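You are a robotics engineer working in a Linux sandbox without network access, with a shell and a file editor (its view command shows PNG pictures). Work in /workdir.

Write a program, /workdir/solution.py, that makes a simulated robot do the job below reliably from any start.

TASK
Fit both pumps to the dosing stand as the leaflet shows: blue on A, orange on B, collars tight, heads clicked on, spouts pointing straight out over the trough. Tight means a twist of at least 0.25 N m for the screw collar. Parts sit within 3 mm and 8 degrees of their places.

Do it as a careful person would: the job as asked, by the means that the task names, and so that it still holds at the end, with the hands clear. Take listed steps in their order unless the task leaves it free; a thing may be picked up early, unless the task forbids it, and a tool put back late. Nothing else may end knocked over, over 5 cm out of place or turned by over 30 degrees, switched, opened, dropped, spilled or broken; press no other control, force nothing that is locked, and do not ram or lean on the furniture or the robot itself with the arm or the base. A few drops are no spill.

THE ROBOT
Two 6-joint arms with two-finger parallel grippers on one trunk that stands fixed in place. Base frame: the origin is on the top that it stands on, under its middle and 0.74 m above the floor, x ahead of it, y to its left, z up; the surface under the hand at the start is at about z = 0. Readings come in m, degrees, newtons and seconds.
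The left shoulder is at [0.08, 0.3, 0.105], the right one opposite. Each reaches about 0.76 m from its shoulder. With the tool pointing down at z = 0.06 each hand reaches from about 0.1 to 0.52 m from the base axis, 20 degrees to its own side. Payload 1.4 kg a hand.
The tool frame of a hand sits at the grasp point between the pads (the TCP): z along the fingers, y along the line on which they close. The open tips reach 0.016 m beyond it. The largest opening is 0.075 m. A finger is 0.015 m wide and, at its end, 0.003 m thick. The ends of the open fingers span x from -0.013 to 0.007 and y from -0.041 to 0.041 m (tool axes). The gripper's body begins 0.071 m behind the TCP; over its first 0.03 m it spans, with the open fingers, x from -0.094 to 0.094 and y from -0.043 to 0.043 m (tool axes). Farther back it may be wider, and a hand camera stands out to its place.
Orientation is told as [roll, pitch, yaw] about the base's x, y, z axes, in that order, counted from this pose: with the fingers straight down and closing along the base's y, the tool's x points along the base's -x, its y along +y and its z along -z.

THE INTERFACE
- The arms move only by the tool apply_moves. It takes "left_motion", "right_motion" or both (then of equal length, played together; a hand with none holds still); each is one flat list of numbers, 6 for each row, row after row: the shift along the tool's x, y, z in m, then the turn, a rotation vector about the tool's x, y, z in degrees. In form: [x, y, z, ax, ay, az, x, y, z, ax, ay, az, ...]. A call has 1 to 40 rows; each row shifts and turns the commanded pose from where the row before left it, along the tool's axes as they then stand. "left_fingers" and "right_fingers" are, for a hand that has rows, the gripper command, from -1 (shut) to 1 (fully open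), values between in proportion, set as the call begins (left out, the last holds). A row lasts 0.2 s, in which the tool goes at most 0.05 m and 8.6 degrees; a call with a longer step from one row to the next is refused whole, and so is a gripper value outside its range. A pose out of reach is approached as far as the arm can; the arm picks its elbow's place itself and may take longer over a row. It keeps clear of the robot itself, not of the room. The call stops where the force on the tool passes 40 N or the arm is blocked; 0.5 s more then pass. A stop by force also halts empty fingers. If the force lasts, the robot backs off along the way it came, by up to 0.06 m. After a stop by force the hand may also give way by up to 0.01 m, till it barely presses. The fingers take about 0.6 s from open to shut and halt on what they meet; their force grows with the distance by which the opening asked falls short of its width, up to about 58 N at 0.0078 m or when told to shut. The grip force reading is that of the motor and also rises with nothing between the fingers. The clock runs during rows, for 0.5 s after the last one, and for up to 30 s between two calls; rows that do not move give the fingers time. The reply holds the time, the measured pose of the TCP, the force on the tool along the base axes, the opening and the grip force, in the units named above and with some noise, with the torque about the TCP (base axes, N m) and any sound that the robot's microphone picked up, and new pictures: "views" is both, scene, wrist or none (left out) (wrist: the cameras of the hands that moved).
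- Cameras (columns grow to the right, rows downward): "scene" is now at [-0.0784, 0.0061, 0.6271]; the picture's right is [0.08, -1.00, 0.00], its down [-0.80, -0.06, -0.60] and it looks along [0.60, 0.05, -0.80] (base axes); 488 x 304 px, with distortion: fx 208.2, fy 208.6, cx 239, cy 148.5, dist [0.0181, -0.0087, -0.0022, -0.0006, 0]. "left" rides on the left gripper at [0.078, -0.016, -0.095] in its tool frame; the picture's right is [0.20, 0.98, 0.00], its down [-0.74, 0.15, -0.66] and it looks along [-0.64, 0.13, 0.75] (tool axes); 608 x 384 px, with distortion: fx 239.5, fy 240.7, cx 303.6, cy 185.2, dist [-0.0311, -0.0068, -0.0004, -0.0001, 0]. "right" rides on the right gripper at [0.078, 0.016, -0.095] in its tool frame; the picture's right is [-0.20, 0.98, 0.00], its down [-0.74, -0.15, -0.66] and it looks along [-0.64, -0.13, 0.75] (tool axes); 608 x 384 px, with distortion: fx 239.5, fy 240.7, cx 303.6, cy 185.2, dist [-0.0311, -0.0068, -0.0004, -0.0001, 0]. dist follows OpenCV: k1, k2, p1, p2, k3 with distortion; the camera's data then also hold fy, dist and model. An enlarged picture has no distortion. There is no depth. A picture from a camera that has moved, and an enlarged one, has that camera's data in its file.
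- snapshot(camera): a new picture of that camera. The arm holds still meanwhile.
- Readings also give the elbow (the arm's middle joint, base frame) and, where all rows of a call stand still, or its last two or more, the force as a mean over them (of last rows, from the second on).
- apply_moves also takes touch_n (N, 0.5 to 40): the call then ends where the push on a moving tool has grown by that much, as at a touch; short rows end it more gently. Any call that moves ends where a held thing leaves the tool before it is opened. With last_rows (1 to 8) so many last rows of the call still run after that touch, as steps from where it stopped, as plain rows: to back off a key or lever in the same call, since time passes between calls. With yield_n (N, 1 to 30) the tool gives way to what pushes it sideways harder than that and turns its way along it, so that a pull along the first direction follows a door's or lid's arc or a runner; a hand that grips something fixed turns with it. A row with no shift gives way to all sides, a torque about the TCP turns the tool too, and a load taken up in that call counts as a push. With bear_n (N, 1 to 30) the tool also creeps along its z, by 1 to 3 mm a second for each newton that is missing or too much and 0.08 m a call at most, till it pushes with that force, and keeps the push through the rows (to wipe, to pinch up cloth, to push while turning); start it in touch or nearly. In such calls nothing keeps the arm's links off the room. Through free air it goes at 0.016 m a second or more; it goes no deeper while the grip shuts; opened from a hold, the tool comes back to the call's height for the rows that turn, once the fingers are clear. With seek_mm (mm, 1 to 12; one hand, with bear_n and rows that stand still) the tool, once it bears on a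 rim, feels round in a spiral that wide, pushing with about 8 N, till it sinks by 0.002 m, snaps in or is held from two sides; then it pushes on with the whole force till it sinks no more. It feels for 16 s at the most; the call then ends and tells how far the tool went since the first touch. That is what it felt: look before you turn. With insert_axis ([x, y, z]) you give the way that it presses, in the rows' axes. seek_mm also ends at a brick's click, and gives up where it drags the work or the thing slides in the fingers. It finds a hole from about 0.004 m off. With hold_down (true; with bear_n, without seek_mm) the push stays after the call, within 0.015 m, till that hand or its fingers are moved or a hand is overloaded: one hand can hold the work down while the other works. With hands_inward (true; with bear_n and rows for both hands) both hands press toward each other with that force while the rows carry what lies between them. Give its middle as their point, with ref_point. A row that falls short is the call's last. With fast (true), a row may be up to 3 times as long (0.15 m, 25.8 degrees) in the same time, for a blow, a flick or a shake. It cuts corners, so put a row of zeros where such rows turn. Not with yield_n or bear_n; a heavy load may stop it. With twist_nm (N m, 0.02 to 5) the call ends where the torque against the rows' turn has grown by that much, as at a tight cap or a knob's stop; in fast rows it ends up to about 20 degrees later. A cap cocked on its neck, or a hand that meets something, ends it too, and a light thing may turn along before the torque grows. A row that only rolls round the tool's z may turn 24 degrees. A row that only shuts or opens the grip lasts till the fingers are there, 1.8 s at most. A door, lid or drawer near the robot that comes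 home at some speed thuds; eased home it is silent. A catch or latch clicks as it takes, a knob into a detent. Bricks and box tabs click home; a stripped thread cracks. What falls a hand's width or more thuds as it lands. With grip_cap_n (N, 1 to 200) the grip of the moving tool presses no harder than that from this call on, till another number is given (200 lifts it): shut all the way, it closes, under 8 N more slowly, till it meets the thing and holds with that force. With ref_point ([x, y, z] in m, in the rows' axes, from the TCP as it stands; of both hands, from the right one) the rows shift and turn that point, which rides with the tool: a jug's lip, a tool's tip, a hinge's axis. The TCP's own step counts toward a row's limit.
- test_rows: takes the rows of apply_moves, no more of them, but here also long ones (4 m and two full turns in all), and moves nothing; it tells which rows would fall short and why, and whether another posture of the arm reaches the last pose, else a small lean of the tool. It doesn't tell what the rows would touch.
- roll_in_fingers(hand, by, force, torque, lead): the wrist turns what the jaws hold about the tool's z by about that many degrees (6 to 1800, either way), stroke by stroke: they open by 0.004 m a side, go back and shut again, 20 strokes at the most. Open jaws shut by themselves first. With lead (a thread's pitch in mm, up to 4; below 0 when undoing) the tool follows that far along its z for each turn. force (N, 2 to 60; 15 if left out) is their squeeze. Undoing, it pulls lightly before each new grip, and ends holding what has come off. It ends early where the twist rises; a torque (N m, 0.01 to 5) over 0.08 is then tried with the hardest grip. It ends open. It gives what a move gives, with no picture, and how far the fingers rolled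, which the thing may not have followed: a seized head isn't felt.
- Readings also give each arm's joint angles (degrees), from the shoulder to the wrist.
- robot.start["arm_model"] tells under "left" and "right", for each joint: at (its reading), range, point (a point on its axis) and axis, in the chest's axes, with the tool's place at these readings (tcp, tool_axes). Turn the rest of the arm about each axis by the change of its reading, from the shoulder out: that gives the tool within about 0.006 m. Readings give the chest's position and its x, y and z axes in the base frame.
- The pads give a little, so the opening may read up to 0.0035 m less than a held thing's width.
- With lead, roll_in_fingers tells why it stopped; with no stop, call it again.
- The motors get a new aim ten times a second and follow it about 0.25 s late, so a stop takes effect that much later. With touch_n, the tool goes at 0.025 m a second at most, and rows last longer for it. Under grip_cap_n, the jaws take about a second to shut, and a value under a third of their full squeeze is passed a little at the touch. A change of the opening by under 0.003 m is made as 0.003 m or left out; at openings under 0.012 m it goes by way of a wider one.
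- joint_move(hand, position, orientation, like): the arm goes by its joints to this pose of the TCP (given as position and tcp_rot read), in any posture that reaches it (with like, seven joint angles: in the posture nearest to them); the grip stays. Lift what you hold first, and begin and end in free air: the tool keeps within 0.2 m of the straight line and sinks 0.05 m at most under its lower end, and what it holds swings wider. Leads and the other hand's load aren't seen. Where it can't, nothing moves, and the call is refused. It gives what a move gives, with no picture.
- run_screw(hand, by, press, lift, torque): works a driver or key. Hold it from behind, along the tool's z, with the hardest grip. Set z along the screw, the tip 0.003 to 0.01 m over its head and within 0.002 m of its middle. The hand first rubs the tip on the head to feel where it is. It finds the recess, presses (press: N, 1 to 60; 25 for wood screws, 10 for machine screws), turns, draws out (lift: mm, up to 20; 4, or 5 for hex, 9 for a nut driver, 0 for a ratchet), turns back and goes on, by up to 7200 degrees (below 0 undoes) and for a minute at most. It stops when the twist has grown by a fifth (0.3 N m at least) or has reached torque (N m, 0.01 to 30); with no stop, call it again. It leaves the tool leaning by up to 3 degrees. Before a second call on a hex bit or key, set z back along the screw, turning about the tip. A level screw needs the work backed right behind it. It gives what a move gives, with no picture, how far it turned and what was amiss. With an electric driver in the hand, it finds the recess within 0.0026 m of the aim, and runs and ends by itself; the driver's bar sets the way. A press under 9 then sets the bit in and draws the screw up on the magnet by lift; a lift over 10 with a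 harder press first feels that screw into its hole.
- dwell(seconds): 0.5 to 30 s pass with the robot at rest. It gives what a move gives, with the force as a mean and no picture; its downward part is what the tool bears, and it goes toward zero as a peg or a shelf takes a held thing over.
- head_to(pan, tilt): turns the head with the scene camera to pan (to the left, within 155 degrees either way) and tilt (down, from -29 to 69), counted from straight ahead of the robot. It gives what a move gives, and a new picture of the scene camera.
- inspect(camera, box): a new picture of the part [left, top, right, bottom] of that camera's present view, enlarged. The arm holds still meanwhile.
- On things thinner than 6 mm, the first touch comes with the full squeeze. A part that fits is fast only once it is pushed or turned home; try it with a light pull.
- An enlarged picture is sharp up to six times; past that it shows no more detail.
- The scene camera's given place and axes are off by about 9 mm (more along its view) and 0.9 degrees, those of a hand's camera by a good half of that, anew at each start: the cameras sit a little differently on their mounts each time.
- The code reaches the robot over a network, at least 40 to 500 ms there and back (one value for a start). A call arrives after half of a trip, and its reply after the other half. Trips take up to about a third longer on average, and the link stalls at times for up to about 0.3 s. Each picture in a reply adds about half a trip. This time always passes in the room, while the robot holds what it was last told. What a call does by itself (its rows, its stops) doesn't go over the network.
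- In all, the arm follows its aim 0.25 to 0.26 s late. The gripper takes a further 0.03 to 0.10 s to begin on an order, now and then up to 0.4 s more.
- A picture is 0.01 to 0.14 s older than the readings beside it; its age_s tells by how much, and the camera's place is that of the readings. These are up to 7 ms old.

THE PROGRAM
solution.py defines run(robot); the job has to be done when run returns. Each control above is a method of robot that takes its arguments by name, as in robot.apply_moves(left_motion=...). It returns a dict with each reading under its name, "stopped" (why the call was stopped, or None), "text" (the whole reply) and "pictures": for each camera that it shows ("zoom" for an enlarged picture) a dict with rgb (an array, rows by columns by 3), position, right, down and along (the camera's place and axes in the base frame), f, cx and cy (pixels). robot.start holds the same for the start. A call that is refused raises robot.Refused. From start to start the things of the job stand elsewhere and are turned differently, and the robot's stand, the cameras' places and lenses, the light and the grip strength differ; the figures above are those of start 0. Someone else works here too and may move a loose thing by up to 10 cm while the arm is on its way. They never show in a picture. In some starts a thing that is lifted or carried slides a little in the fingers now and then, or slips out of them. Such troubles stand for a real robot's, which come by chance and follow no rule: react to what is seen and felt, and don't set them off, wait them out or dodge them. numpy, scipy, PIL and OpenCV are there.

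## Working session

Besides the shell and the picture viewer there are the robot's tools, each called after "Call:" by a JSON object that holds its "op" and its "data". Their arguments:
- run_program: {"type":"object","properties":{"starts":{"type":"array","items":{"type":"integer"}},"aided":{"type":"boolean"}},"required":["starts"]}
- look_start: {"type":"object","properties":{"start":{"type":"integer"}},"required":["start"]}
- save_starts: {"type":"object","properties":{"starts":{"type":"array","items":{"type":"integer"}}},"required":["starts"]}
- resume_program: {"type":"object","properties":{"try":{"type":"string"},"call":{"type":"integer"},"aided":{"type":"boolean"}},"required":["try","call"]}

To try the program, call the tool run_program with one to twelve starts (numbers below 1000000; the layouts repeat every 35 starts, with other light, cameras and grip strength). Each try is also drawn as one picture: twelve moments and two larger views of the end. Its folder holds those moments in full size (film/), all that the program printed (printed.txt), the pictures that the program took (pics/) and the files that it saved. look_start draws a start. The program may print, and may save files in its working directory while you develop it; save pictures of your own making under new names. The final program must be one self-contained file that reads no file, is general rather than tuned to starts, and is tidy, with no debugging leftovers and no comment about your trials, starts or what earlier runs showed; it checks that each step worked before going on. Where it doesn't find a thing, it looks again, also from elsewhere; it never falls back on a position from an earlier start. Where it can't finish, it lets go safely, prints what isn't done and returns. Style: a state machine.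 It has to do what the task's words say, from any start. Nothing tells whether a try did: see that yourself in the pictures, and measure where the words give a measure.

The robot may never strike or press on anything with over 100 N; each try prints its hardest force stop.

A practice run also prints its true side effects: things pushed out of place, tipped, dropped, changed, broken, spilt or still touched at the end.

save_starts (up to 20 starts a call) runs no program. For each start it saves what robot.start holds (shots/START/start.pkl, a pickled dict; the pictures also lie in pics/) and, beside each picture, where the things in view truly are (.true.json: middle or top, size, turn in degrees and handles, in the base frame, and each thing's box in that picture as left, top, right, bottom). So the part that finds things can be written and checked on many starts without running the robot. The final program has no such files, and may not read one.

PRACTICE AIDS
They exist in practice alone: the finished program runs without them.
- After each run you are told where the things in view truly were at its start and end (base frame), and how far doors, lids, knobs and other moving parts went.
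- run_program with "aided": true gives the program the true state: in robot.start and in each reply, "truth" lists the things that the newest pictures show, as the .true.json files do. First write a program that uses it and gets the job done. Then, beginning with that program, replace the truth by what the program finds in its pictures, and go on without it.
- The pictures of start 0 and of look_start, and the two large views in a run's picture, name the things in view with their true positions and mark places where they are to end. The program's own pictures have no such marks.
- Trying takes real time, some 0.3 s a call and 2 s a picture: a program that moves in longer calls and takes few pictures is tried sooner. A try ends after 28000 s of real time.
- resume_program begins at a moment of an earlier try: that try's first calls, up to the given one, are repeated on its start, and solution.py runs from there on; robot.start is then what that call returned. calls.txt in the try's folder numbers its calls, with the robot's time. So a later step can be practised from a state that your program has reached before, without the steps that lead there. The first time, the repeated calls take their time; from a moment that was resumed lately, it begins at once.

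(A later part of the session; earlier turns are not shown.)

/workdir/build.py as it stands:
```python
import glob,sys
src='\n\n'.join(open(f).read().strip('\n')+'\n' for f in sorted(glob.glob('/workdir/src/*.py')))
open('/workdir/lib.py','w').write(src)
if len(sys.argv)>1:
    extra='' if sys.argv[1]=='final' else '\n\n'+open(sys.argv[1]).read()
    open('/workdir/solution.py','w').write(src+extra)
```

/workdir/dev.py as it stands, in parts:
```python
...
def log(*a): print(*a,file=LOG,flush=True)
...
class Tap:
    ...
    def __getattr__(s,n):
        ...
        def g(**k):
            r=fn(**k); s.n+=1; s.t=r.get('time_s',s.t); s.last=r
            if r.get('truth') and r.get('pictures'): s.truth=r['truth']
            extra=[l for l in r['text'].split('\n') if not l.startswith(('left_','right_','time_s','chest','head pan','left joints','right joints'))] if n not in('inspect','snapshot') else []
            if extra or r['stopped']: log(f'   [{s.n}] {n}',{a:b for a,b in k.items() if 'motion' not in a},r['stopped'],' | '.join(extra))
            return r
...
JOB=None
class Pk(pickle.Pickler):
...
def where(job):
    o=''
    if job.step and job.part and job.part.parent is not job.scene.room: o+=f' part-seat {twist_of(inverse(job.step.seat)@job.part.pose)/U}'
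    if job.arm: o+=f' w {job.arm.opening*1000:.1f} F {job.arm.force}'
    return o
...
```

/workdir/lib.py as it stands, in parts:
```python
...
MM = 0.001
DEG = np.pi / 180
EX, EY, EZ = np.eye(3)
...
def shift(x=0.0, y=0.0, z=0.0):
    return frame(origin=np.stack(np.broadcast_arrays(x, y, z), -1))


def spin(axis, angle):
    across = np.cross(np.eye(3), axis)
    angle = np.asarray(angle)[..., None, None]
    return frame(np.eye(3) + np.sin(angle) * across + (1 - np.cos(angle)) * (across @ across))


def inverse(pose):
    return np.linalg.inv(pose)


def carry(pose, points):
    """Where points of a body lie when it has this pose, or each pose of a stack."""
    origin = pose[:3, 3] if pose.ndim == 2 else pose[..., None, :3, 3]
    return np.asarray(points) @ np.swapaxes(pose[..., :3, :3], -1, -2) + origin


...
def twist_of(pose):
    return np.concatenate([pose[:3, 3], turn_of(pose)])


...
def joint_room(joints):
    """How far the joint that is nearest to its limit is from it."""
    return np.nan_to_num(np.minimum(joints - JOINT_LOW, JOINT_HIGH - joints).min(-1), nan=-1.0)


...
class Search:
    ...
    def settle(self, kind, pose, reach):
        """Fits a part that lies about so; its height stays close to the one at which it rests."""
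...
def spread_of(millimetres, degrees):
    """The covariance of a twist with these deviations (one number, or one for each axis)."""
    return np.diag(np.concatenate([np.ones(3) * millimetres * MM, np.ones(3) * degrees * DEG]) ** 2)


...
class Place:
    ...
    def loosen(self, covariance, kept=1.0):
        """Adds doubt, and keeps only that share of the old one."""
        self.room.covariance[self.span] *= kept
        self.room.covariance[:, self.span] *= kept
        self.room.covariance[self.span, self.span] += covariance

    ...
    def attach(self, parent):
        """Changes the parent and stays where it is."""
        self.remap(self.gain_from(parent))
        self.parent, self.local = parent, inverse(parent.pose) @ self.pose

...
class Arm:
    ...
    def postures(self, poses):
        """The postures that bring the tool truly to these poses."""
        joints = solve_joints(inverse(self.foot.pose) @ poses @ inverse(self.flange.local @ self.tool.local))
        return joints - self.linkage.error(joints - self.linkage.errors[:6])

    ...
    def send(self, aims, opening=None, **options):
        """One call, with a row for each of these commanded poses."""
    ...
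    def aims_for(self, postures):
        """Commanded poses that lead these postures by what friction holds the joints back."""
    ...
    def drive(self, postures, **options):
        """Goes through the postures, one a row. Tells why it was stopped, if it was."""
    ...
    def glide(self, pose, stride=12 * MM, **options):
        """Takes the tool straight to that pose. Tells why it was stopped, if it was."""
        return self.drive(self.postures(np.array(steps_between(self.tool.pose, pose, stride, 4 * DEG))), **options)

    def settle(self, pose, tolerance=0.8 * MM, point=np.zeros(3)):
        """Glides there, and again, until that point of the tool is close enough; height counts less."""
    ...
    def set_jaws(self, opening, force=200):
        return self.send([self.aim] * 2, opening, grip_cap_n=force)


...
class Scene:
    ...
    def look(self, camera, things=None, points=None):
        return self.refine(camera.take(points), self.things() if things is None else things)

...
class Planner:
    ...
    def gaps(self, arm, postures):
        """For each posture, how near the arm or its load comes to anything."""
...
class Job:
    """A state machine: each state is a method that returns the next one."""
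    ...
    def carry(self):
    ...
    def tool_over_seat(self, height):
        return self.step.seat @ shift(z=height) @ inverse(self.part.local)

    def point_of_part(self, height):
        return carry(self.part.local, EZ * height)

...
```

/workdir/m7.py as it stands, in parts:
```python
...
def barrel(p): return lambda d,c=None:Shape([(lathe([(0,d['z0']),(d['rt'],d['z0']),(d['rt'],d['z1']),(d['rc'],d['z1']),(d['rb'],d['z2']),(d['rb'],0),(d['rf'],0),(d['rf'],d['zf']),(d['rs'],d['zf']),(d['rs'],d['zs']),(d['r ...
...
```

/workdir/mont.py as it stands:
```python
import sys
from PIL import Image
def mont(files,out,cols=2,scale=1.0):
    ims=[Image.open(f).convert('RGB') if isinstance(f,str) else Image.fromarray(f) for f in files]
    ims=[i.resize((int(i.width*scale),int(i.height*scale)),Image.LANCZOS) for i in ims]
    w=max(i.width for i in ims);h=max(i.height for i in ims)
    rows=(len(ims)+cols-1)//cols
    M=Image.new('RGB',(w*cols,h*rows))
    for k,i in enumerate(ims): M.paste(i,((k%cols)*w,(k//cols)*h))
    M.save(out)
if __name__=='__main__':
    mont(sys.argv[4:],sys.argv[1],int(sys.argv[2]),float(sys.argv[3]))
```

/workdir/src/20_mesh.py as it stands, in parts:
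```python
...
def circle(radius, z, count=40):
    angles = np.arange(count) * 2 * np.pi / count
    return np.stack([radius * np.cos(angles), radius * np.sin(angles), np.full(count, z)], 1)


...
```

```bash
cd /workdir && tail -n +21 runs/010_start2/log.txt
```

```text
[26] t=62 cpu=20 CHOOSE None
[26] t=62 cpu=21 APPROACH the barrel of the blue pump w 75.0 F [-0.1  2.   0.6]
   plan left cost 1.7 at [ 0.  0. 28.] lean -48 
   [30] see left f240 ok 7 blue barrel[ 3.   3.1 -2.3  0.  -0.4]
   [31] see left f751 ok 4
[32] t=78 cpu=21 GRASP the barrel of the blue pump w 25.1 F [ 0.1 -0.9  1.1]
   [34] see left f1145 ok 3
   [41] see left f1159 ok 1 blue barrel[-0.3  0.1  2.   0.4  0.6]
[41] t=86 cpu=21 CARRY the barrel of the blue pump part-seat [ 269.6  -86.3  -46.2  -90.2  -38.3 -101.6] w 14.1 F [-0.2 -0.3 -2.8]
   [43] see left f1189 ok 1
   [44] see left f240 ok 7
[44] t=94 cpu=22 FIT_BARREL the barrel of the blue pump part-seat [  6.7   5.7 100.3  -0.5  -1.7   0.4] w 14.1 F [ 0.1 -0.9  0. ]
   [48] see left f706 ok 2
[51] t=102 cpu=22 RELEASE the barrel of the blue pump part-seat [-0.6 -0.2  2.3 -0.3  0.3 -0.1] w 14.1 F [-0.6 -0.2  2.1]
   [54] see left f1435 ok 2 blue barrel[-0.6  0.1  1.1  0.3 -0. ]
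[54] t=104 cpu=22 CHOOSE the barrel of the blue pump part-seat [-0.3  0.2  0.5  0.5 -0.1  0. ] w 25.0 F [ 0.3 -0.3 -1.7]
[54] t=104 cpu=22 APPROACH the barrel of the orange pump w 75.0 F [ 0.6  2.1 -1.4]
   plan right cost 0.1 at [ 0.  0. 28.] lean 64 
   [58] see right f240 ok 3 orange barrel[ 1.4  2.7 -4.9 -0.3 -0.1]
   [59] see right f362 ok 2
[60] t=121 cpu=23 GRASP the barrel of the orange pump w 25.0 F [ 1.3 -2.8  0.7]
   [62] see right f291 ok 2
   [68] see right f290 ok 1
[68] t=128 cpu=23 CARRY the barrel of the orange pump part-seat [-298.8  -40.5  -45.3  -16.4  -82.5  -16.6] w 14.1 F [-0.4 -0.4 -2.8]
   [70] see right f290 ok 1
   [71] see right f240 ok 4 blue barrel[-2.5 -2.3 -3.  -0.   0.1]
[71] t=135 cpu=23 FIT_BARREL the barrel of the orange pump part-seat [  0.9   2.  105.9  -0.2   1.1  -4.5] w 14.1 F [-1.1  0.9  0.7]
   [76] see right f557 ok 6 blue barrel[ 1.3  2.1  1.7  0.2 -0.1]
[78] t=144 cpu=23 RELEASE the barrel of the orange pump part-seat [-0.1 -0.2  2.  -0.1 -0.  -0.1] w 14.1 F [0.6 0.1 2.3]
   [81] see right f471 ok 7 orange barrel[-1.2  0.8  0.8  0.   0. ]
[81] t=146 cpu=24 CHOOSE the barrel of the orange pump part-seat [-0.6  0.3  0.  -0.1 -0.1  0.1] w 25.1 F [-0.3 -1.8 -2.9]
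[81] t=146 cpu=24 APPROACH the collar of the blue pump w 25.0 F [ 0.3 -0.1 -1.1]
   plan left cost 0.3 at [ 0.   0.  13.5] lean 40 
   [86] see left f240 ok 8
   [87] see left f858 ok 4
[88] t=166 cpu=24 GRASP the collar of the blue pump w 57.0 F [-0.3  0.5  3. ]
   [90] see left f1086 ok 3
   [97] see left f1097 ok 1
[97] t=175 cpu=25 CARRY the collar of the blue pump part-seat [169.9 -16.  -46.7   0.2   0.8 155.4] w 47.0 F [-1.  -0.4 -2.3]
   [99] see left f1148 ok 1
   [100] see left f240 ok 8 blue barrel[ 1.5 -1.5 -2.   0.1 -0.3] orange barrel[ 1.8 -1.6 -1.7  0.4 -0. ]
[100] t=179 cpu=25 FIT_COLLAR the collar of the blue pump part-seat [ 1.6  4.4 85.9 -0.1 -0.9  0.6] w 47.0 F [-1.  -0.8  0.2]
end 100 179.2 wall 248
```

```bash
cd /workdir && R=runs/010_start2; rm v/a.png; python3 mont.py v/a.png 3 0.55 $R/o034.jpg $R/o044.jpg $R/o071.jpg $R/o090.jpg $R/o099.jpg $R/o100.jpg
```

```text
(no output)
```

View /workdir/v/a.png

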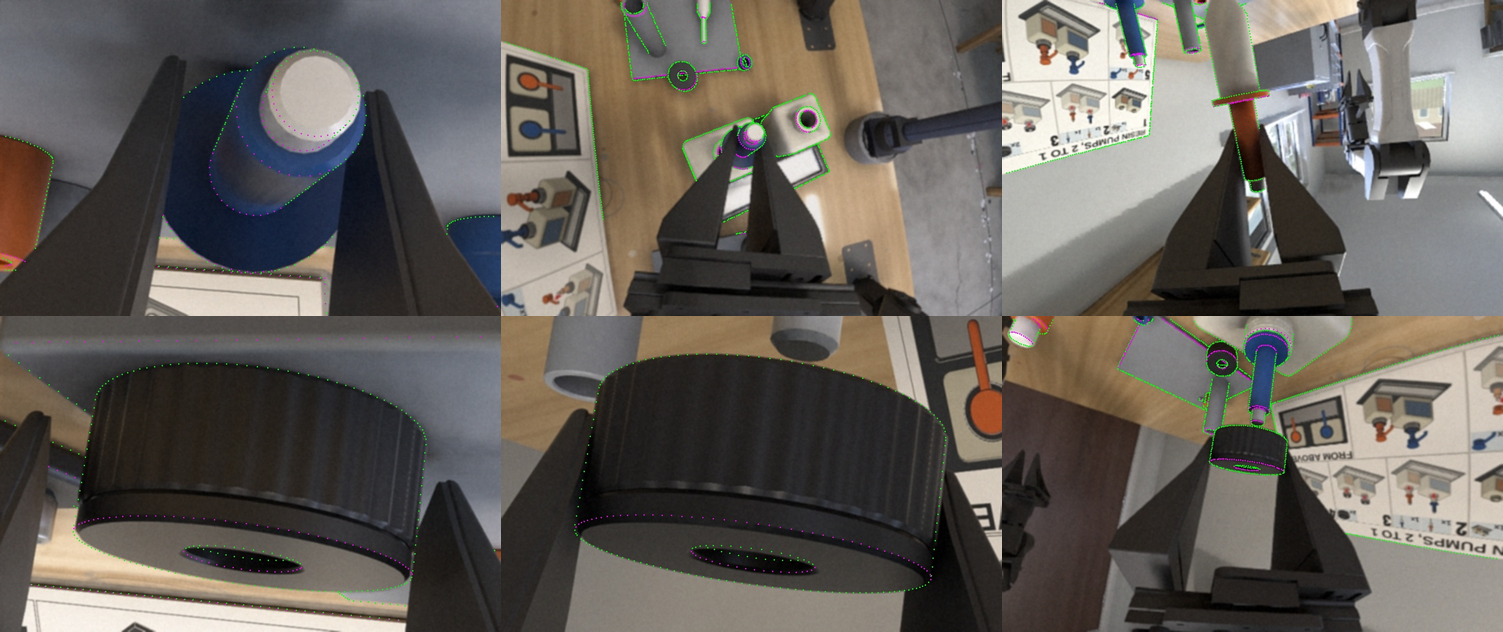

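```bash
cd /workdir
cat > p1.py <<'E'
def tr():
    return [(t['name'][:8],t['centre'],t['yaw'],t['tilt']) for t in JOB.arm.robot.truth if t['centre'][2]>0.05 and ('collar' in t['name'] or 'stand' in t['name'] or 'blue' in t['name'])]
def fit_collar(self):
    arm,part,step,sc=self.arm,self.part,self.step,self.scene
    def st(s): log(s,where(self),'M',arm.moment*100)
    def see():
        pts=np.vstack([part.corners,carry(step.barrel.pose,circle(.02,0))])
        sc.look(arm.camera,points=pts); st('hand'); sc.look(sc.camera,points=pts); st('scene'); log(tr())
    hole=self.point_of_part(18*MM)
    arm.settle(self.tool_over_seat(76*MM),1.5*MM,hole); see()
    arm.settle(self.tool_over_seat(60*MM),1*MM,hole); st('60')
    arm.settle(self.tool_over_seat(51*MM),.5*MM,hole); see()
    arm.settle(self.tool_over_seat(50*MM),.5*MM,hole); st('50')
    for h in (44,35,20,16,13,10,7,4):
        arm.glide(self.tool_over_seat(h*MM),3*MM); st(h)
        if twist_of(inverse(step.seat)@part.pose)[2]>(h+2.5)*MM: break
    see()
    with open(f'k{arm.robot.n:03d}_x.pkl','wb') as f: Pk(f).dump(self)
Job.fit_collar=fit_collar; JOB.state=JOB.fit_collar
E
echo '{"from":"010","call":100,"patch":"p1.py"}' > cfg.json
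```

```text
(no output)
```

Call:
{"op": "resume_program", "data": {"try": "010_start2", "call": 100, "aided": true}}

```text
start 2: the program ran to its end; ended at 198 s after 25 calls; force stops 0; side effects: dp collar a is still touched; picture: runs/011_start2/film.png
truly, at the start (base frame, m): dosing stand middle [0.23, 0.006, 0.057], turned -166.0 degrees; blue pump barrel middle [0.33, 0.261, 0.022], turned -121.0 degrees; blue stroke ring middle [0.23, -0.18, 0.011], turned -115.0 degrees; orange pump barrel middle [0.291, -0.3, 0.022], turned -15.0 degrees; orange stroke ring middle [0.353, 0.188, 0.022], turned 171.0 degrees; screw collar middle [0.267, 0.158, 0.018], turned -102.0 degrees; blue pump head middle [0.433, 0.293, 0.022], turned 72.0 degrees; screw collar middle [0.345, -0.161, 0.016], turned 97.0 degrees; orange pump head middle [0.425, -0.299, 0.022], turned 40.0 degrees; second pump parts board middle [0.336, -0.267, 0.055], turned -89.0 degrees; first pump parts board middle [0.34, 0.225, 0.055], turned -90.0 degrees; pump leaflet middle [0.606, 0.012, 0.133], turned -90.0 degrees
truly, at the end (base frame, m): dosing stand middle [0.23, 0.006, 0.057], turned -166.0 degrees; blue pump barrel middle [0.292, -0.01, 0.096], turned -47.0 degrees; blue stroke ring middle [0.23, -0.18, 0.011], turned -115.0 degrees; orange pump barrel middle [0.175, -0.039, 0.095], turned 113.0 degrees; orange stroke ring middle [0.353, 0.188, 0.022], turned 171.0 degrees; screw collar middle [0.293, -0.013, 0.124], turned -128.0 degrees; blue pump head middle [0.433, 0.293, 0.022], turned 72.0 degrees; screw collar middle [0.345, -0.161, 0.016], turned 97.0 degrees; orange pump head middle [0.425, -0.299, 0.022], turned 40.0 degrees; first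 pump parts board middle [0.34, 0.225, 0.055], turned -90.0 degrees; second pump parts board middle [0.336, -0.267, 0.055], turned -89.0 degrees; pump leaflet middle [0.606, 0.012, 0.133], turned -90.0 degrees
```

```bash
cd /workdir && ls runs | tail -2; cat runs/011*/log.txt; tail -2 runs/010_start2/calls.txt | cut -c1-200; tail -1 runs/011*/calls.txt | cut -c1-200
```

```text
010_start2
011_start2
[100] t=0 cpu=0 FIT_COLLAR the collar of the blue pump part-seat [ 1.7  4.3 85.8 -0.1 -0.9  0.6] w 47.0 F [-1.2  0.8  0.9]
   [104] see left f399 ok 7
hand  part-seat [-1.  -0.8 75.3  0.3 -0.2 -0.2] w 47.0 F [-0.6  0.1 -0.6] M [3. 3. 0.]
   [105] see scene f1272 ok 3
scene  part-seat [-1.  -0.9 75.3  0.3 -0.2 -0.2] w 47.0 F [-0.6  0.1 -0.6] M [3. 3. 0.]
[('dosing s', [0.23, 0.006, 0.057], -166.0, 0), ('blue pum', [0.292, -0.01, 0.095], -47.0, 0), ('screw co', [0.294, -0.012, 0.184], -128.0, 0)]
60  part-seat [ 0.6  0.  59.8  0.1 -0.1  0. ] w 47.0 F [ 1.8 -2.5  2. ] M [ 1.  0. -3.]
   [114] see left f543 ok 7 blue barrel[-0.2  1.   0.5  0.1 -0. ]
hand  part-seat [ 0.1 -0.7 50.8 -0.2  0.2 -0.1] w 47.0 F [ 2.3 -0.6 -2.4] M [-4. -8. -4.]
   [115] see scene f1272 ok 3
scene  part-seat [ 0.1 -0.7 50.8 -0.2  0.2 -0.1] w 47.0 F [ 2.3 -0.6 -2.4] M [-4. -8. -4.]
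[('dosing s', [0.23, 0.006, 0.057], -166.0, 0), ('blue pum', [0.292, -0.01, 0.095], -47.0, 0), ('screw co', [0.293, -0.01, 0.16], -128.0, 0)]
50  part-seat [-0.1 -0.4 50.   0.2 -0.1 -0.2] w 47.0 F [-1.4  1.  -1.2] M [ 3. -4.  6.]
44  part-seat [-0.8 -0.3 45.1 -0.2  0.5  0.1] w 47.0 F [ 2.  -2.   2.6] M [ 4.  3. -2.]
35  part-seat [-0.   0.1 35.1  0.  -0.1 -0. ] w 47.0 F [-0.1  1.1  0.8] M [4. 3. 4.]
20  part-seat [ 0.7  0.5 19.4  0.  -0.1 -0. ] w 47.0 F [0.1 0.4 2. ] M [8. 1. 1.]
16  part-seat [ 0.1 -0.  16.6 -0.1  0.2 -0.1] w 47.0 F [ 0.2 -1.2  2.8] M [ 5.  3. -2.]
13  part-seat [-1.  -0.5 14.8 -0.2  0.4 -0.1] w 47.0 F [-2.5  1.6  0.6] M [ 4. -1.  1.]
10  part-seat [-2.3 -1.  14.7 -0.4  0.7 -0.1] w 47.0 F [ 1.2 -0.2  6.3] M [13. 12.  1.]
   [124] see left f1124 ok 3
hand  part-seat [-2.6 -0.7 15.5 -0.4  1.  -0.8] w 47.0 F [ 1.2 -0.2  6.3] M [13. 12.  1.]
   [125] see scene f1270 ok 2
scene  part-seat [-2.6 -0.7 15.5 -0.4  1.  -0.8] w 47.0 F [ 1.2 -0.2  6.3] M [13. 12.  1.]
[('dosing s', [0.23, 0.006, 0.057], -166.0, 0), ('blue pum', [0.292, -0.01, 0.096], -47.0, 4), ('screw co', [0.293, -0.013, 0.124], -128.0, 1)]
end 125 198.0 wall 42
99 179.3 s inspect
100 179.5 s snapshot
125 198.2 s inspect
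```

```bash
cd /workdir && cat > p1.py <<'E'
def tr():
    return [(t['name'][:8],t['centre'],t['yaw'],t['tilt']) for t in JOB.arm.robot.truth if t['centre'][2]>0.05 and ('collar' in t['name'] or 'blue' in t['name'])]
def fit_collar(self):
    arm,part,step,sc=self.arm,self.part,self.step,self.scene
    def st(s): log(s,where(self),'M',arm.moment*100)
    def see():
        pts=np.vstack([part.corners,carry(step.barrel.pose,circle(.02,-.016))])
        sc.look(arm.camera,points=pts); st('hand');log(tr())
    hole=self.point_of_part(18*MM)
    arm.settle(self.tool_over_seat(76*MM),1.5*MM,hole); see()
    arm.settle(self.tool_over_seat(51*MM),.5*MM,hole)
    arm.glide(self.tool_over_seat(22*MM),3*MM); see()
    arm.settle(self.tool_over_seat(17*MM),.5*MM,hole); st(17)
    arm.set_jaws(.057); part.attach(step.barrel); part.loosen(spread_of(2,2)); arm.load=None; see()
    T0=arm.tool.pose; A=step.seat
    def at(a,dz=0): return A@shift(z=dz)@spin(EZ,a*DEG)@inverse(A)@T0
    log([(a,round(joint_room(arm.postures(at(a)))/DEG),round(self.planner.gaps(arm,arm.postures(at(a))[None])[0]*1000)) for a in range(-60,61,20)])
    self.T0=T0
    with open(f'k{arm.robot.n:03d}_x.pkl','wb') as f: Pk(f).dump(self)
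    z0=part.local[2,3]
    for k in range(4):
        dz=part.local[2,3]-z0
        arm.drive(arm.postures(np.array([at(a,dz) for a in np.arange(-30 if k else 0,31,5)]))); arm.settle(at(30,dz),point=hole)
        arm.set_jaws(0,10); part.attach(arm.tool)
        arm.drive(arm.postures(np.array([at(a,dz-2*MM) for a in np.arange(30,-31,-5)])),twist_nm=.4); st('turned')
        arm.set_jaws(.057); part.attach(step.barrel); part.loosen(spread_of(2,2)); see()
Job.fit_collar=fit_collar; JOB.state=JOB.fit_collar
E
```

```text
(no output)
```

Call:
{"op": "resume_program", "data": {"try": "010_start2", "call": 100, "aided": true}}

```text
start 2: the program ran to its end; ended at 241 s after 48 calls; force stops 0; side effects: none; picture: runs/012_start2/film.png
truly, at the start (base frame, m): dosing stand middle [0.23, 0.006, 0.057], turned -166.0 degrees; blue pump barrel middle [0.33, 0.261, 0.022], turned -121.0 degrees; blue stroke ring middle [0.23, -0.18, 0.011], turned -115.0 degrees; orange pump barrel middle [0.291, -0.3, 0.022], turned -15.0 degrees; orange stroke ring middle [0.353, 0.188, 0.022], turned 171.0 degrees; screw collar middle [0.267, 0.158, 0.018], turned -102.0 degrees; blue pump head middle [0.433, 0.293, 0.022], turned 72.0 degrees; screw collar middle [0.345, -0.161, 0.016], turned 97.0 degrees; orange pump head middle [0.425, -0.299, 0.022], turned 40.0 degrees; second pump parts board middle [0.336, -0.267, 0.055], turned -89.0 degrees; first pump parts board middle [0.34, 0.225, 0.055], turned -90.0 degrees; pump leaflet middle [0.606, 0.012, 0.133], turned -90.0 degrees
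truly, at the end (base frame, m): dosing stand middle [0.23, 0.006, 0.057], turned -166.0 degrees; blue pump barrel middle [0.292, -0.01, 0.095], turned -46.0 degrees; blue stroke ring middle [0.23, -0.18, 0.011], turned -115.0 degrees; orange pump barrel middle [0.175, -0.039, 0.095], turned 113.0 degrees; orange stroke ring middle [0.353, 0.188, 0.022], turned 171.0 degrees; screw collar middle [0.292, -0.01, 0.118], turned -9.0 degrees; blue pump head middle [0.433, 0.293, 0.022], turned 72.0 degrees; screw collar middle [0.345, -0.161, 0.016], turned 97.0 degrees; orange pump head middle [0.425, -0.299, 0.022], turned 40.0 degrees; first pump parts board middle [0.34, 0.225, 0.055], turned -90.0 degrees; second pump parts board middle [0.336, -0.267, 0.055], turned -89.0 degrees; pump leaflet middle [0.606, 0.012, 0.133], turned -90.0 degrees
```

```bash
cd /workdir && cat runs/012*/log.txt; R=runs/012_start2; rm v/a.png; python3 mont.py v/a.png 3 0.5 runs/011_start2/o124.jpg $(ls $R/o*.jpg | tail -n +2 | head -5)
```

```text
[100] t=0 cpu=0 FIT_COLLAR the collar of the blue pump part-seat [ 1.8  4.3 85.7 -0.1 -0.9  0.6] w 47.0 F [-0.6  0.1  0.5]
   [105] see left f361 ok 7
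hand  part-seat [ 0.2 -0.4 75.7  0.2 -0.4  0. ] w 47.0 F [ 3.9 -3.7  3.5] M [4. 8. 3.]
[('blue pum', [0.292, -0.01, 0.095], -47.0, 0), ('screw co', [0.293, -0.011, 0.184], -128.0, 0)]
   [112] see left f656 ok 5 blue barrel[-1.2  0.3  0.2 -0.  -0.2]
hand  part-seat [-0.   0.2 22.5 -0.2  0.7  0.3] w 47.0 F [ 2.5 -1.9  3. ] M [ 8.  3. -8.]
[('blue pum', [0.292, -0.011, 0.095], -47.0, 0), ('screw co', [0.292, -0.011, 0.132], -129.0, 1)]
17  part-seat [ 0.3  0.2 16.9  0.2  0.  -0.2] w 47.0 F [-2.9  2.1 -0.9] M [8. 2. 4.]
   [117] see left f715 ok 5 blue barrel[ 0.9 -0.7 -0.4  0.1  0.1] collar[ 2.2 -1.  -7.5 -0.4  0.2]
hand  part-seat [ 0.7 -0.1 10.9 -0.4  0.3  1. ] w 57.0 F [-1.8  2.5 -1.9] M [3. 1. 3.]
[('blue pum', [0.292, -0.01, 0.095], -46.0, 0), ('screw co', [0.292, -0.01, 0.12], -131.0, 0)]
[(-60, 19, 3), (-40, 38, 3), (-20, 49, 3), (0, 54, 3), (20, 51, 2), (40, 43, 2), (60, 27, -12)]
turned  part-seat [  0.6  -1.9  10.3  -0.6   0.4 -58.2] w 47.0 F [-3.4  1.6  0.2] M [ 4.  6. 13.]
   [126] see left f807 ok 3 collar[ 1.3  0.4 -0.3 -0.  -0.7]
hand  part-seat [  0.6  -0.3  10.7  -0.3   0.2 -60.6] w 57.1 F [-2.8  1.9 -1.4] M [-1. -3.  3.]
[('blue pum', [0.292, -0.01, 0.095], -46.0, 0), ('screw co', [0.292, -0.01, 0.12], 170.0, 0)]
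turned  part-seat [   1.2   -0.8    9.9   -0.     0.2 -120.3] w 46.6 F [-2.1  1.1  0.4] M [ 6. -7. 11.]
   [133] see left f815 ok 3 collar[ 1.1  1.1 -0.6  0.1 -0.2]
hand  part-seat [   0.7   -0.4   10.3   -0.3    0.1 -119. ] w 57.4 F [-2.4  1.5 -1.6] M [ 2. -7.  7.]
[('blue pum', [0.292, -0.01, 0.095], -46.0, 0), ('screw co', [0.292, -0.01, 0.119], 110.0, 0)]
turned  part-seat [   0.8   -1.2    9.4   -1.1    0.8 -178.6] w 47.0 F [-5.1  3.1 -0.9] M [ 2. -5. 13.]
   [139] see left f824 ok 3
hand  part-seat [   0.5   -0.3    9.7   -0.6   -0.1 -177.2] w 57.0 F [-1.8  1.1 -1.1] M [ 0. -3.  3.]
[('blue pum', [0.292, -0.01, 0.095], -46.0, 0), ('screw co', [0.292, -0.01, 0.119], 51.0, 0)]
turned  part-seat [  0.6  -0.5   8.9   0.7   0.2 123. ] w 47.4 F [-0.6  0.4 -0.4] M [-3. -8. 13.]
   [148] see left f821 ok 3
hand  part-seat [  0.5  -0.2   9.1   0.3   0.3 122.8] w 57.3 F [-3.3  1.6 -2. ] M [-2. -1.  5.]
[('blue pum', [0.292, -0.01, 0.095], -46.0, 0), ('screw co', [0.292, -0.01, 0.118], -9.0, 0)]
end 148 240.6 wall 103
```

View /workdir/v/a.png

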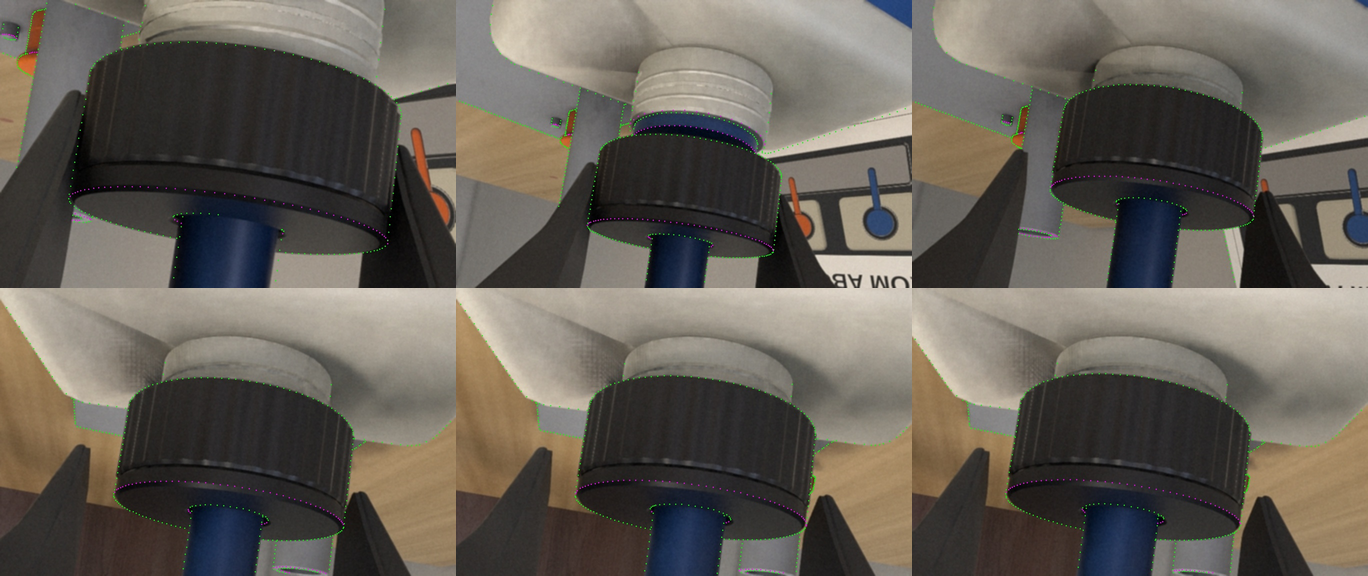

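```bash
cd /workdir && sed -i "s/if r.get('truth') and r.get('pictures'): s.truth/if r.get('truth'): s.truth/" dev.py && python3 build.py dev.py && cat > p1.py <<'E'
def tr():
    return [(t['centre'],t['yaw'],t['tilt']) for t in JOB.arm.robot.truth if t['centre'][2]>0.05 and ('collar' in t['name'] or 'stand' in t['name'])]
def fit_collar(self):
    arm,part,step,sc=self.arm,self.part,self.step,self.scene
    def st(s): log(s,where(self),'M',arm.moment*100,tr())
    def see():
        pts=np.vstack([part.corners,carry(step.barrel.pose,circle(.02,-.016))])
        sc.look(arm.camera,points=pts)
    hole=self.point_of_part(18*MM)
    T0=self.T0; A=step.seat
    def at(a,dz=0): return A@shift(z=dz)@spin(EZ,a*DEG)@inverse(A)@T0
    z0=part.local[2,3]
    for k in range(14):
        dz=part.local[2,3]-z0
        arm.drive(arm.postures(np.array([at(a,dz) for a in np.arange(-60 if k else 0,37,8)]))); arm.settle(at(36,dz),point=hole)
        with open(f'k{arm.robot.n:03d}_x.pkl','wb') as f: Pk(f).dump(self)
        arm.set_jaws(0,10); part.attach(arm.tool)
        s=arm.drive(arm.postures(np.array([at(a,dz-1*MM) for a in np.arange(36,-61,-6)])),twist_nm=.3); st('turned')
        arm.set_jaws(.057); part.attach(step.barrel); part.loosen(spread_of(2,2)); see()
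        if s: break
Job.fit_collar=fit_collar; JOB.state=JOB.fit_collar
E
echo '{"from":"012","call":117,"patch":"p1.py"}' > cfg.json
```

```text
(no output)
```

Call:
{"op": "resume_program", "data": {"try": "012_start2", "call": 117, "aided": true}}

```text
start 2: the program ran to its end; ended at 360 s after 97 calls; force stops 0; side effects: none; picture: runs/013_start2/film.png
truly, at the start (base frame, m): dosing stand middle [0.23, 0.006, 0.057], turned -166.0 degrees; blue pump barrel middle [0.33, 0.261, 0.022], turned -121.0 degrees; blue stroke ring middle [0.23, -0.18, 0.011], turned -115.0 degrees; orange pump barrel middle [0.291, -0.3, 0.022], turned -15.0 degrees; orange stroke ring middle [0.353, 0.188, 0.022], turned 171.0 degrees; screw collar middle [0.267, 0.158, 0.018], turned -102.0 degrees; blue pump head middle [0.433, 0.293, 0.022], turned 72.0 degrees; screw collar middle [0.345, -0.161, 0.016], turned 97.0 degrees; orange pump head middle [0.425, -0.299, 0.022], turned 40.0 degrees; second pump parts board middle [0.336, -0.267, 0.055], turned -89.0 degrees; first pump parts board middle [0.34, 0.225, 0.055], turned -90.0 degrees; pump leaflet middle [0.606, 0.012, 0.133], turned -90.0 degrees
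truly, at the end (base frame, m): dosing stand middle [0.23, 0.006, 0.057], turned -166.0 degrees; blue pump barrel middle [0.292, -0.01, 0.094], turned -46.0 degrees; blue stroke ring middle [0.23, -0.18, 0.011], turned -115.0 degrees; orange pump barrel middle [0.175, -0.039, 0.095], turned 113.0 degrees; orange stroke ring middle [0.353, 0.188, 0.022], turned 171.0 degrees; screw collar middle [0.292, -0.01, 0.111], turned -142.0 degrees; blue pump head middle [0.433, 0.293, 0.022], turned 72.0 degrees; screw collar middle [0.345, -0.161, 0.016], turned 97.0 degrees; orange pump head middle [0.425, -0.299, 0.022], turned 40.0 degrees; first pump parts board middle [0.34, 0.225, 0.055], turned -90.0 degrees; second pump parts board middle [0.336, -0.267, 0.055], turned -89.0 degrees; pump leaflet middle [0.606, 0.012, 0.133], turned -90.0 degrees
```

```bash
cd /workdir && grep -v " see " runs/013*/log.txt; ls runs/013*/k*
```

```text
[117] t=0 cpu=0 FIT_COLLAR the collar of the blue pump part-seat [ 0.7 -0.1 10.9 -0.4  0.3  1. ] w 57.0 F [-2.7  2.8 -1.2]
turned  part-seat [  0.7  -1.6   9.9  -0.1   0.  -95.1] w 46.7 F [-0.1 -0.5 -0.7] M [ -4. -15.   5.] [([0.23, 0.006, 0.057], -166.0, 0), ([0.292, -0.01, 0.119], 133.0, 0)]
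turned  part-seat [  1.5  -0.6   9.   -0.5  -0.3 168.3] w 47.2 F [-1.2 -0.4 -0.6] M [ 6. -1. 11.] [([0.23, 0.006, 0.057], -166.0, 0), ([0.292, -0.01, 0.118], 37.0, 0)]
turned  part-seat [-0.4 -0.   8.1 -0.1 -0.3 71.7] w 47.0 F [-2.3  0.1 -0.1] M [15. 12. 10.] [([0.23, 0.006, 0.057], -166.0, 0), ([0.292, -0.01, 0.118], -58.0, 0)]
turned  part-seat [  0.7  -0.3   7.    0.1  -0.4 -23.9] w 46.4 F [-4.4  1.3 -0.5] M [12. -4.  8.] [([0.23, 0.006, 0.057], -166.0, 0), ([0.292, -0.01, 0.117], -153.0, 0)]
turned  part-seat [   0.6   -1.1    6.     0.2   -0.  -118.6] w 47.0 F [-0.9  0.2  0.1] M [13.  1. 12.] [([0.23, 0.006, 0.057], -166.0, 0), ([0.292, -0.01, 0.116], 111.0, 0)]
turned  part-seat [ -1.3  -1.1   5.4  -0.4   0.  144.7] w 47.2 F [-7.3  3.2  0.2] M [-3. -8.  8.] [([0.23, 0.006, 0.057], -166.0, 0), ([0.292, -0.01, 0.115], 15.0, 0)]
turned  part-seat [ 0.1 -1.8  4.8 -0.2 -0.6 49. ] w 46.9 F [-3.8  0.9  0.7] M [ 6. -2. 13.] [([0.23, 0.006, 0.057], -166.0, 0), ([0.292, -0.01, 0.114], -80.0, 0)]
turned  part-seat [ -1.6  -2.4   4.    0.   -0.4 -45.5] w 46.7 F [-1.5 -0.1  0. ] M [ 7.  0. 10.] [([0.23, 0.006, 0.057], -166.0, 0), ([0.292, -0.01, 0.114], -176.0, 0)]
turned  part-seat [  -1.4   -1.7    3.3   -0.    -0.1 -140.8] w 47.0 F [-5.   2.6 -0.3] M [13.  9. 11.] [([0.23, 0.006, 0.057], -166.0, 0), ([0.292, -0.01, 0.113], 88.0, 0)]
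turned  part-seat [ -0.4  -1.3   2.4  -0.1  -0.4 125.5] w 47.0 F [-5.2  2.5 -0.4] M [6. 3. 7.] [([0.23, 0.006, 0.057], -166.0, 0), ([0.292, -0.01, 0.112], -7.0, 0)]
turned  part-seat [-0.2 -1.8  2.   0.  -0.2 31.9] w 46.6 F [-4.8  2.8  0.2] M [ 7. -2. 11.] [([0.23, 0.006, 0.057], -166.0, 0), ([0.292, -0.01, 0.111], -102.0, 0)]
turned  part-seat [  2.4  -2.    2.    0.6  -0.9 -62.5] w 47.4 F [-4.9  2.4 -0.3] M [ 7. 13. 19.] [([0.23, 0.006, 0.057], -166.0, 0), ([0.292, -0.01, 0.111], -142.0, 0)]
   [212] apply_moves {'twist_nm': 0.3} stopped in row 17 (left hand): the held thing left the tool; the commanded pose is now the measured one stopped in row 17 (left hand): the held thing left the tool; the commanded pose is now the measured one
turned  part-seat [  -9.9    8.5   11.4   -3.8    3.3 -159.9] w 28.6 F [-2.4 -0.7  0.9] M [-7.  4.  4.] [([0.23, 0.006, 0.057], -166.0, 0), ([0.292, -0.01, 0.111], -142.0, 0)]
end 214 359.8 wall 255
runs/013_start2/k117_fit_collar.pkl
runs/013_start2/k122_x.pkl
runs/013_start2/k128_x.pkl
runs/013_start2/k134_x.pkl
runs/013_start2/k140_x.pkl
runs/013_start2/k147_x.pkl
runs/013_start2/k157_x.pkl
runs/013_start2/k165_x.pkl
runs/013_start2/k171_x.pkl
runs/013_start2/k182_x.pkl
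runs/013_start2/k190_x.pkl
runs/013_start2/k197_x.pkl
runs/013_start2/k204_x.pkl
runs/013_start2/k210_x.pkl
```

```bash
cd /workdir
cat > p1.py <<'E'
def tr():
    return [(t['yaw']) for t in JOB.arm.robot.truth if t['centre'][2]>0.05 and ('collar' in t['name'] or 'stand' in t['name'])]
def fit_collar(self):
    arm,part,step,sc=self.arm,self.part,self.step,self.scene
    def st(s): log(s,where(self),'M',arm.moment*100,arm.robot.last['left_grasp_force'],tr())
    T0=arm.tool.pose; A=step.seat
    def at(a): return A@spin(EZ,a*DEG)@inverse(A)@T0
    arm.set_jaws(0); part.attach(arm.tool); st(0)
    for a in (10,25,34,38,42,46,50,54,58,62,66,70,75,80):
        arm.send([arm.aims_for(arm.postures(np.array([at(-a)])))][0]); st(a)
Job.fit_collar=fit_collar; JOB.state=JOB.fit_collar
E
echo '{"from":"013","call":204,"patch":"p1.py"}' > cfg.json
```

```text
(no output)
```

Call:
{"op": "resume_program", "data": {"try": "013_start2", "call": 204, "aided": true}}

```text
start 2: the program ran to its end; ended at 352 s after 15 calls; force stops 0; side effects: dp collar a is still touched; picture: runs/014_start2/film.png
truly, at the start (base frame, m): dosing stand middle [0.23, 0.006, 0.057], turned -166.0 degrees; blue pump barrel middle [0.33, 0.261, 0.022], turned -121.0 degrees; blue stroke ring middle [0.23, -0.18, 0.011], turned -115.0 degrees; orange pump barrel middle [0.291, -0.3, 0.022], turned -15.0 degrees; orange stroke ring middle [0.353, 0.188, 0.022], turned 171.0 degrees; screw collar middle [0.267, 0.158, 0.018], turned -102.0 degrees; blue pump head middle [0.433, 0.293, 0.022], turned 72.0 degrees; screw collar middle [0.345, -0.161, 0.016], turned 97.0 degrees; orange pump head middle [0.425, -0.299, 0.022], turned 40.0 degrees; second pump parts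 board middle [0.336, -0.267, 0.055], turned -89.0 degrees; first pump parts board middle [0.34, 0.225, 0.055], turned -90.0 degrees; pump leaflet middle [0.606, 0.012, 0.133], turned -90.0 degrees
truly, at the end (base frame, m): dosing stand middle [0.232, 0.01, 0.057], turned -168.0 degrees; blue pump barrel middle [0.293, -0.008, 0.094], turned -49.0 degrees; blue stroke ring middle [0.23, -0.18, 0.011], turned -115.0 degrees; orange pump barrel middle [0.176, -0.034, 0.095], turned 111.0 degrees; orange stroke ring middle [0.353, 0.188, 0.022], turned 171.0 degrees; screw collar middle [0.293, -0.008, 0.111], turned -155.0 degrees; blue pump head middle [0.433, 0.293, 0.022], turned 72.0 degrees; screw collar middle [0.345, -0.161, 0.016], turned 97.0 degrees; orange pump head middle [0.425, -0.299, 0.022], turned 40.0 degrees; first pump parts board middle [0.34, 0.225, 0.055], turned -90.0 degrees; second pump parts board middle [0.336, -0.267, 0.055], turned -89.0 degrees; pump leaflet middle [0.606, 0.012, 0.133], turned -90.0 degrees
```

```bash
cd /workdir && grep -v " see " runs/014*/log.txt
```

```text
[204] t=0 cpu=0 FIT_COLLAR the collar of the blue pump part-seat [ 0.3 -0.8  2.1  0.3  0.4 32.6] w 56.5 F [-1.1  0.2 -0.1]
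0  part-seat [ 0.3 -0.8  2.1  0.3  0.4 32.6] w 46.4 F [0.1 0.4 0.5] M [-16.   2.  -1.] 56.9 [-166.0, -102.0]
10  part-seat [ 0.4 -0.7  1.9  0.5  0.2 23.1] w 46.4 F [ 0.4 -2.8  2.4] M [-6. -4.  9.] 57.2 [-166.0, -111.0]
25  part-seat [ 0.4 -0.7  1.5  0.5 -0.   7.9] w 46.4 F [-2.3  1.1  0.1] M [-13.  -8.  11.] 56.9 [-166.0, -126.0]
34  part-seat [ 0.4 -0.8  1.3  0.6 -0.1 -1. ] w 46.4 F [-1.2 -1.7  1.5] M [19. -8. 14.] 56.9 [-166.0, -135.0]
38  part-seat [ 0.4 -0.7  1.3  0.6 -0.2 -4.6] w 46.4 F [-2.2  1.6  0. ] M [ -3. -14.  19.] 56.5 [-166.0, -139.0]
42  part-seat [ 0.4 -0.8  1.3  0.5 -0.1 -7.9] w 46.4 F [-2.8  0.9 -0.2] M [ 11. -22.  41.] 56.7 [-166.0, -142.0]
46  part-seat [  0.4  -0.9   1.3   0.5  -0.1 -11.1] w 46.4 F [-4.4 -0.4  0.7] M [ 17. -46.  71.] 56.9 [-166.0, -145.0]
50  part-seat [  0.6  -1.    1.2   0.7  -0.4 -14.2] w 46.6 F [-5.6 -4.  -0.3] M [ 30. -69. 110.] 57.2 [-166.0, -148.0]
54  part-seat [  1.1  -1.3   1.1   1.1  -0.7 -17.1] w 46.6 F [-9.3  0.9  0.3] M [ 21. -70. 120.] 56.5 [-167.0, -151.0]
58  part-seat [  1.7  -1.7   1.    1.8  -0.5 -20.5] w 46.6 F [-7.3 -1.3 -0.6] M [ 21. -52. 121.] 56.7 [-168.0, -153.0]
62  part-seat [  2.   -1.7   1.1   2.2  -0.6 -23.3] w 46.7 F [-4.5 -1.7  0.1] M [ 23. -28. 133.] 57.7 [-168.0, -154.0]
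66  part-seat [  3.8  -1.3   1.5   2.8  -0.8 -28. ] w 46.7 F [-5.6  0.5 -0.3] M [ 13.  -7. 115.] 56.6 [-168.0, -154.0]
70  part-seat [  5.3  -1.3   1.6   2.8  -1.  -32.6] w 46.6 F [-3.4 -0.9  1.1] M [19.  1. 95.] 57.2 [-168.0, -155.0]
75  part-seat [  7.2  -2.    1.3   2.4  -1.5 -38. ] w 46.1 F [-4.9  0.8 -0.3] M [ 17. -21.  96.] 54.8 [-168.0, -155.0]
80  part-seat [  8.6  -2.3   1.7   2.9  -1.9 -42.3] w 46.1 F [-2.4 -2.   0.1] M [ 27.  -9. 114.] 55.1 [-168.0, -155.0]
end 219 351.7 wall 35
```

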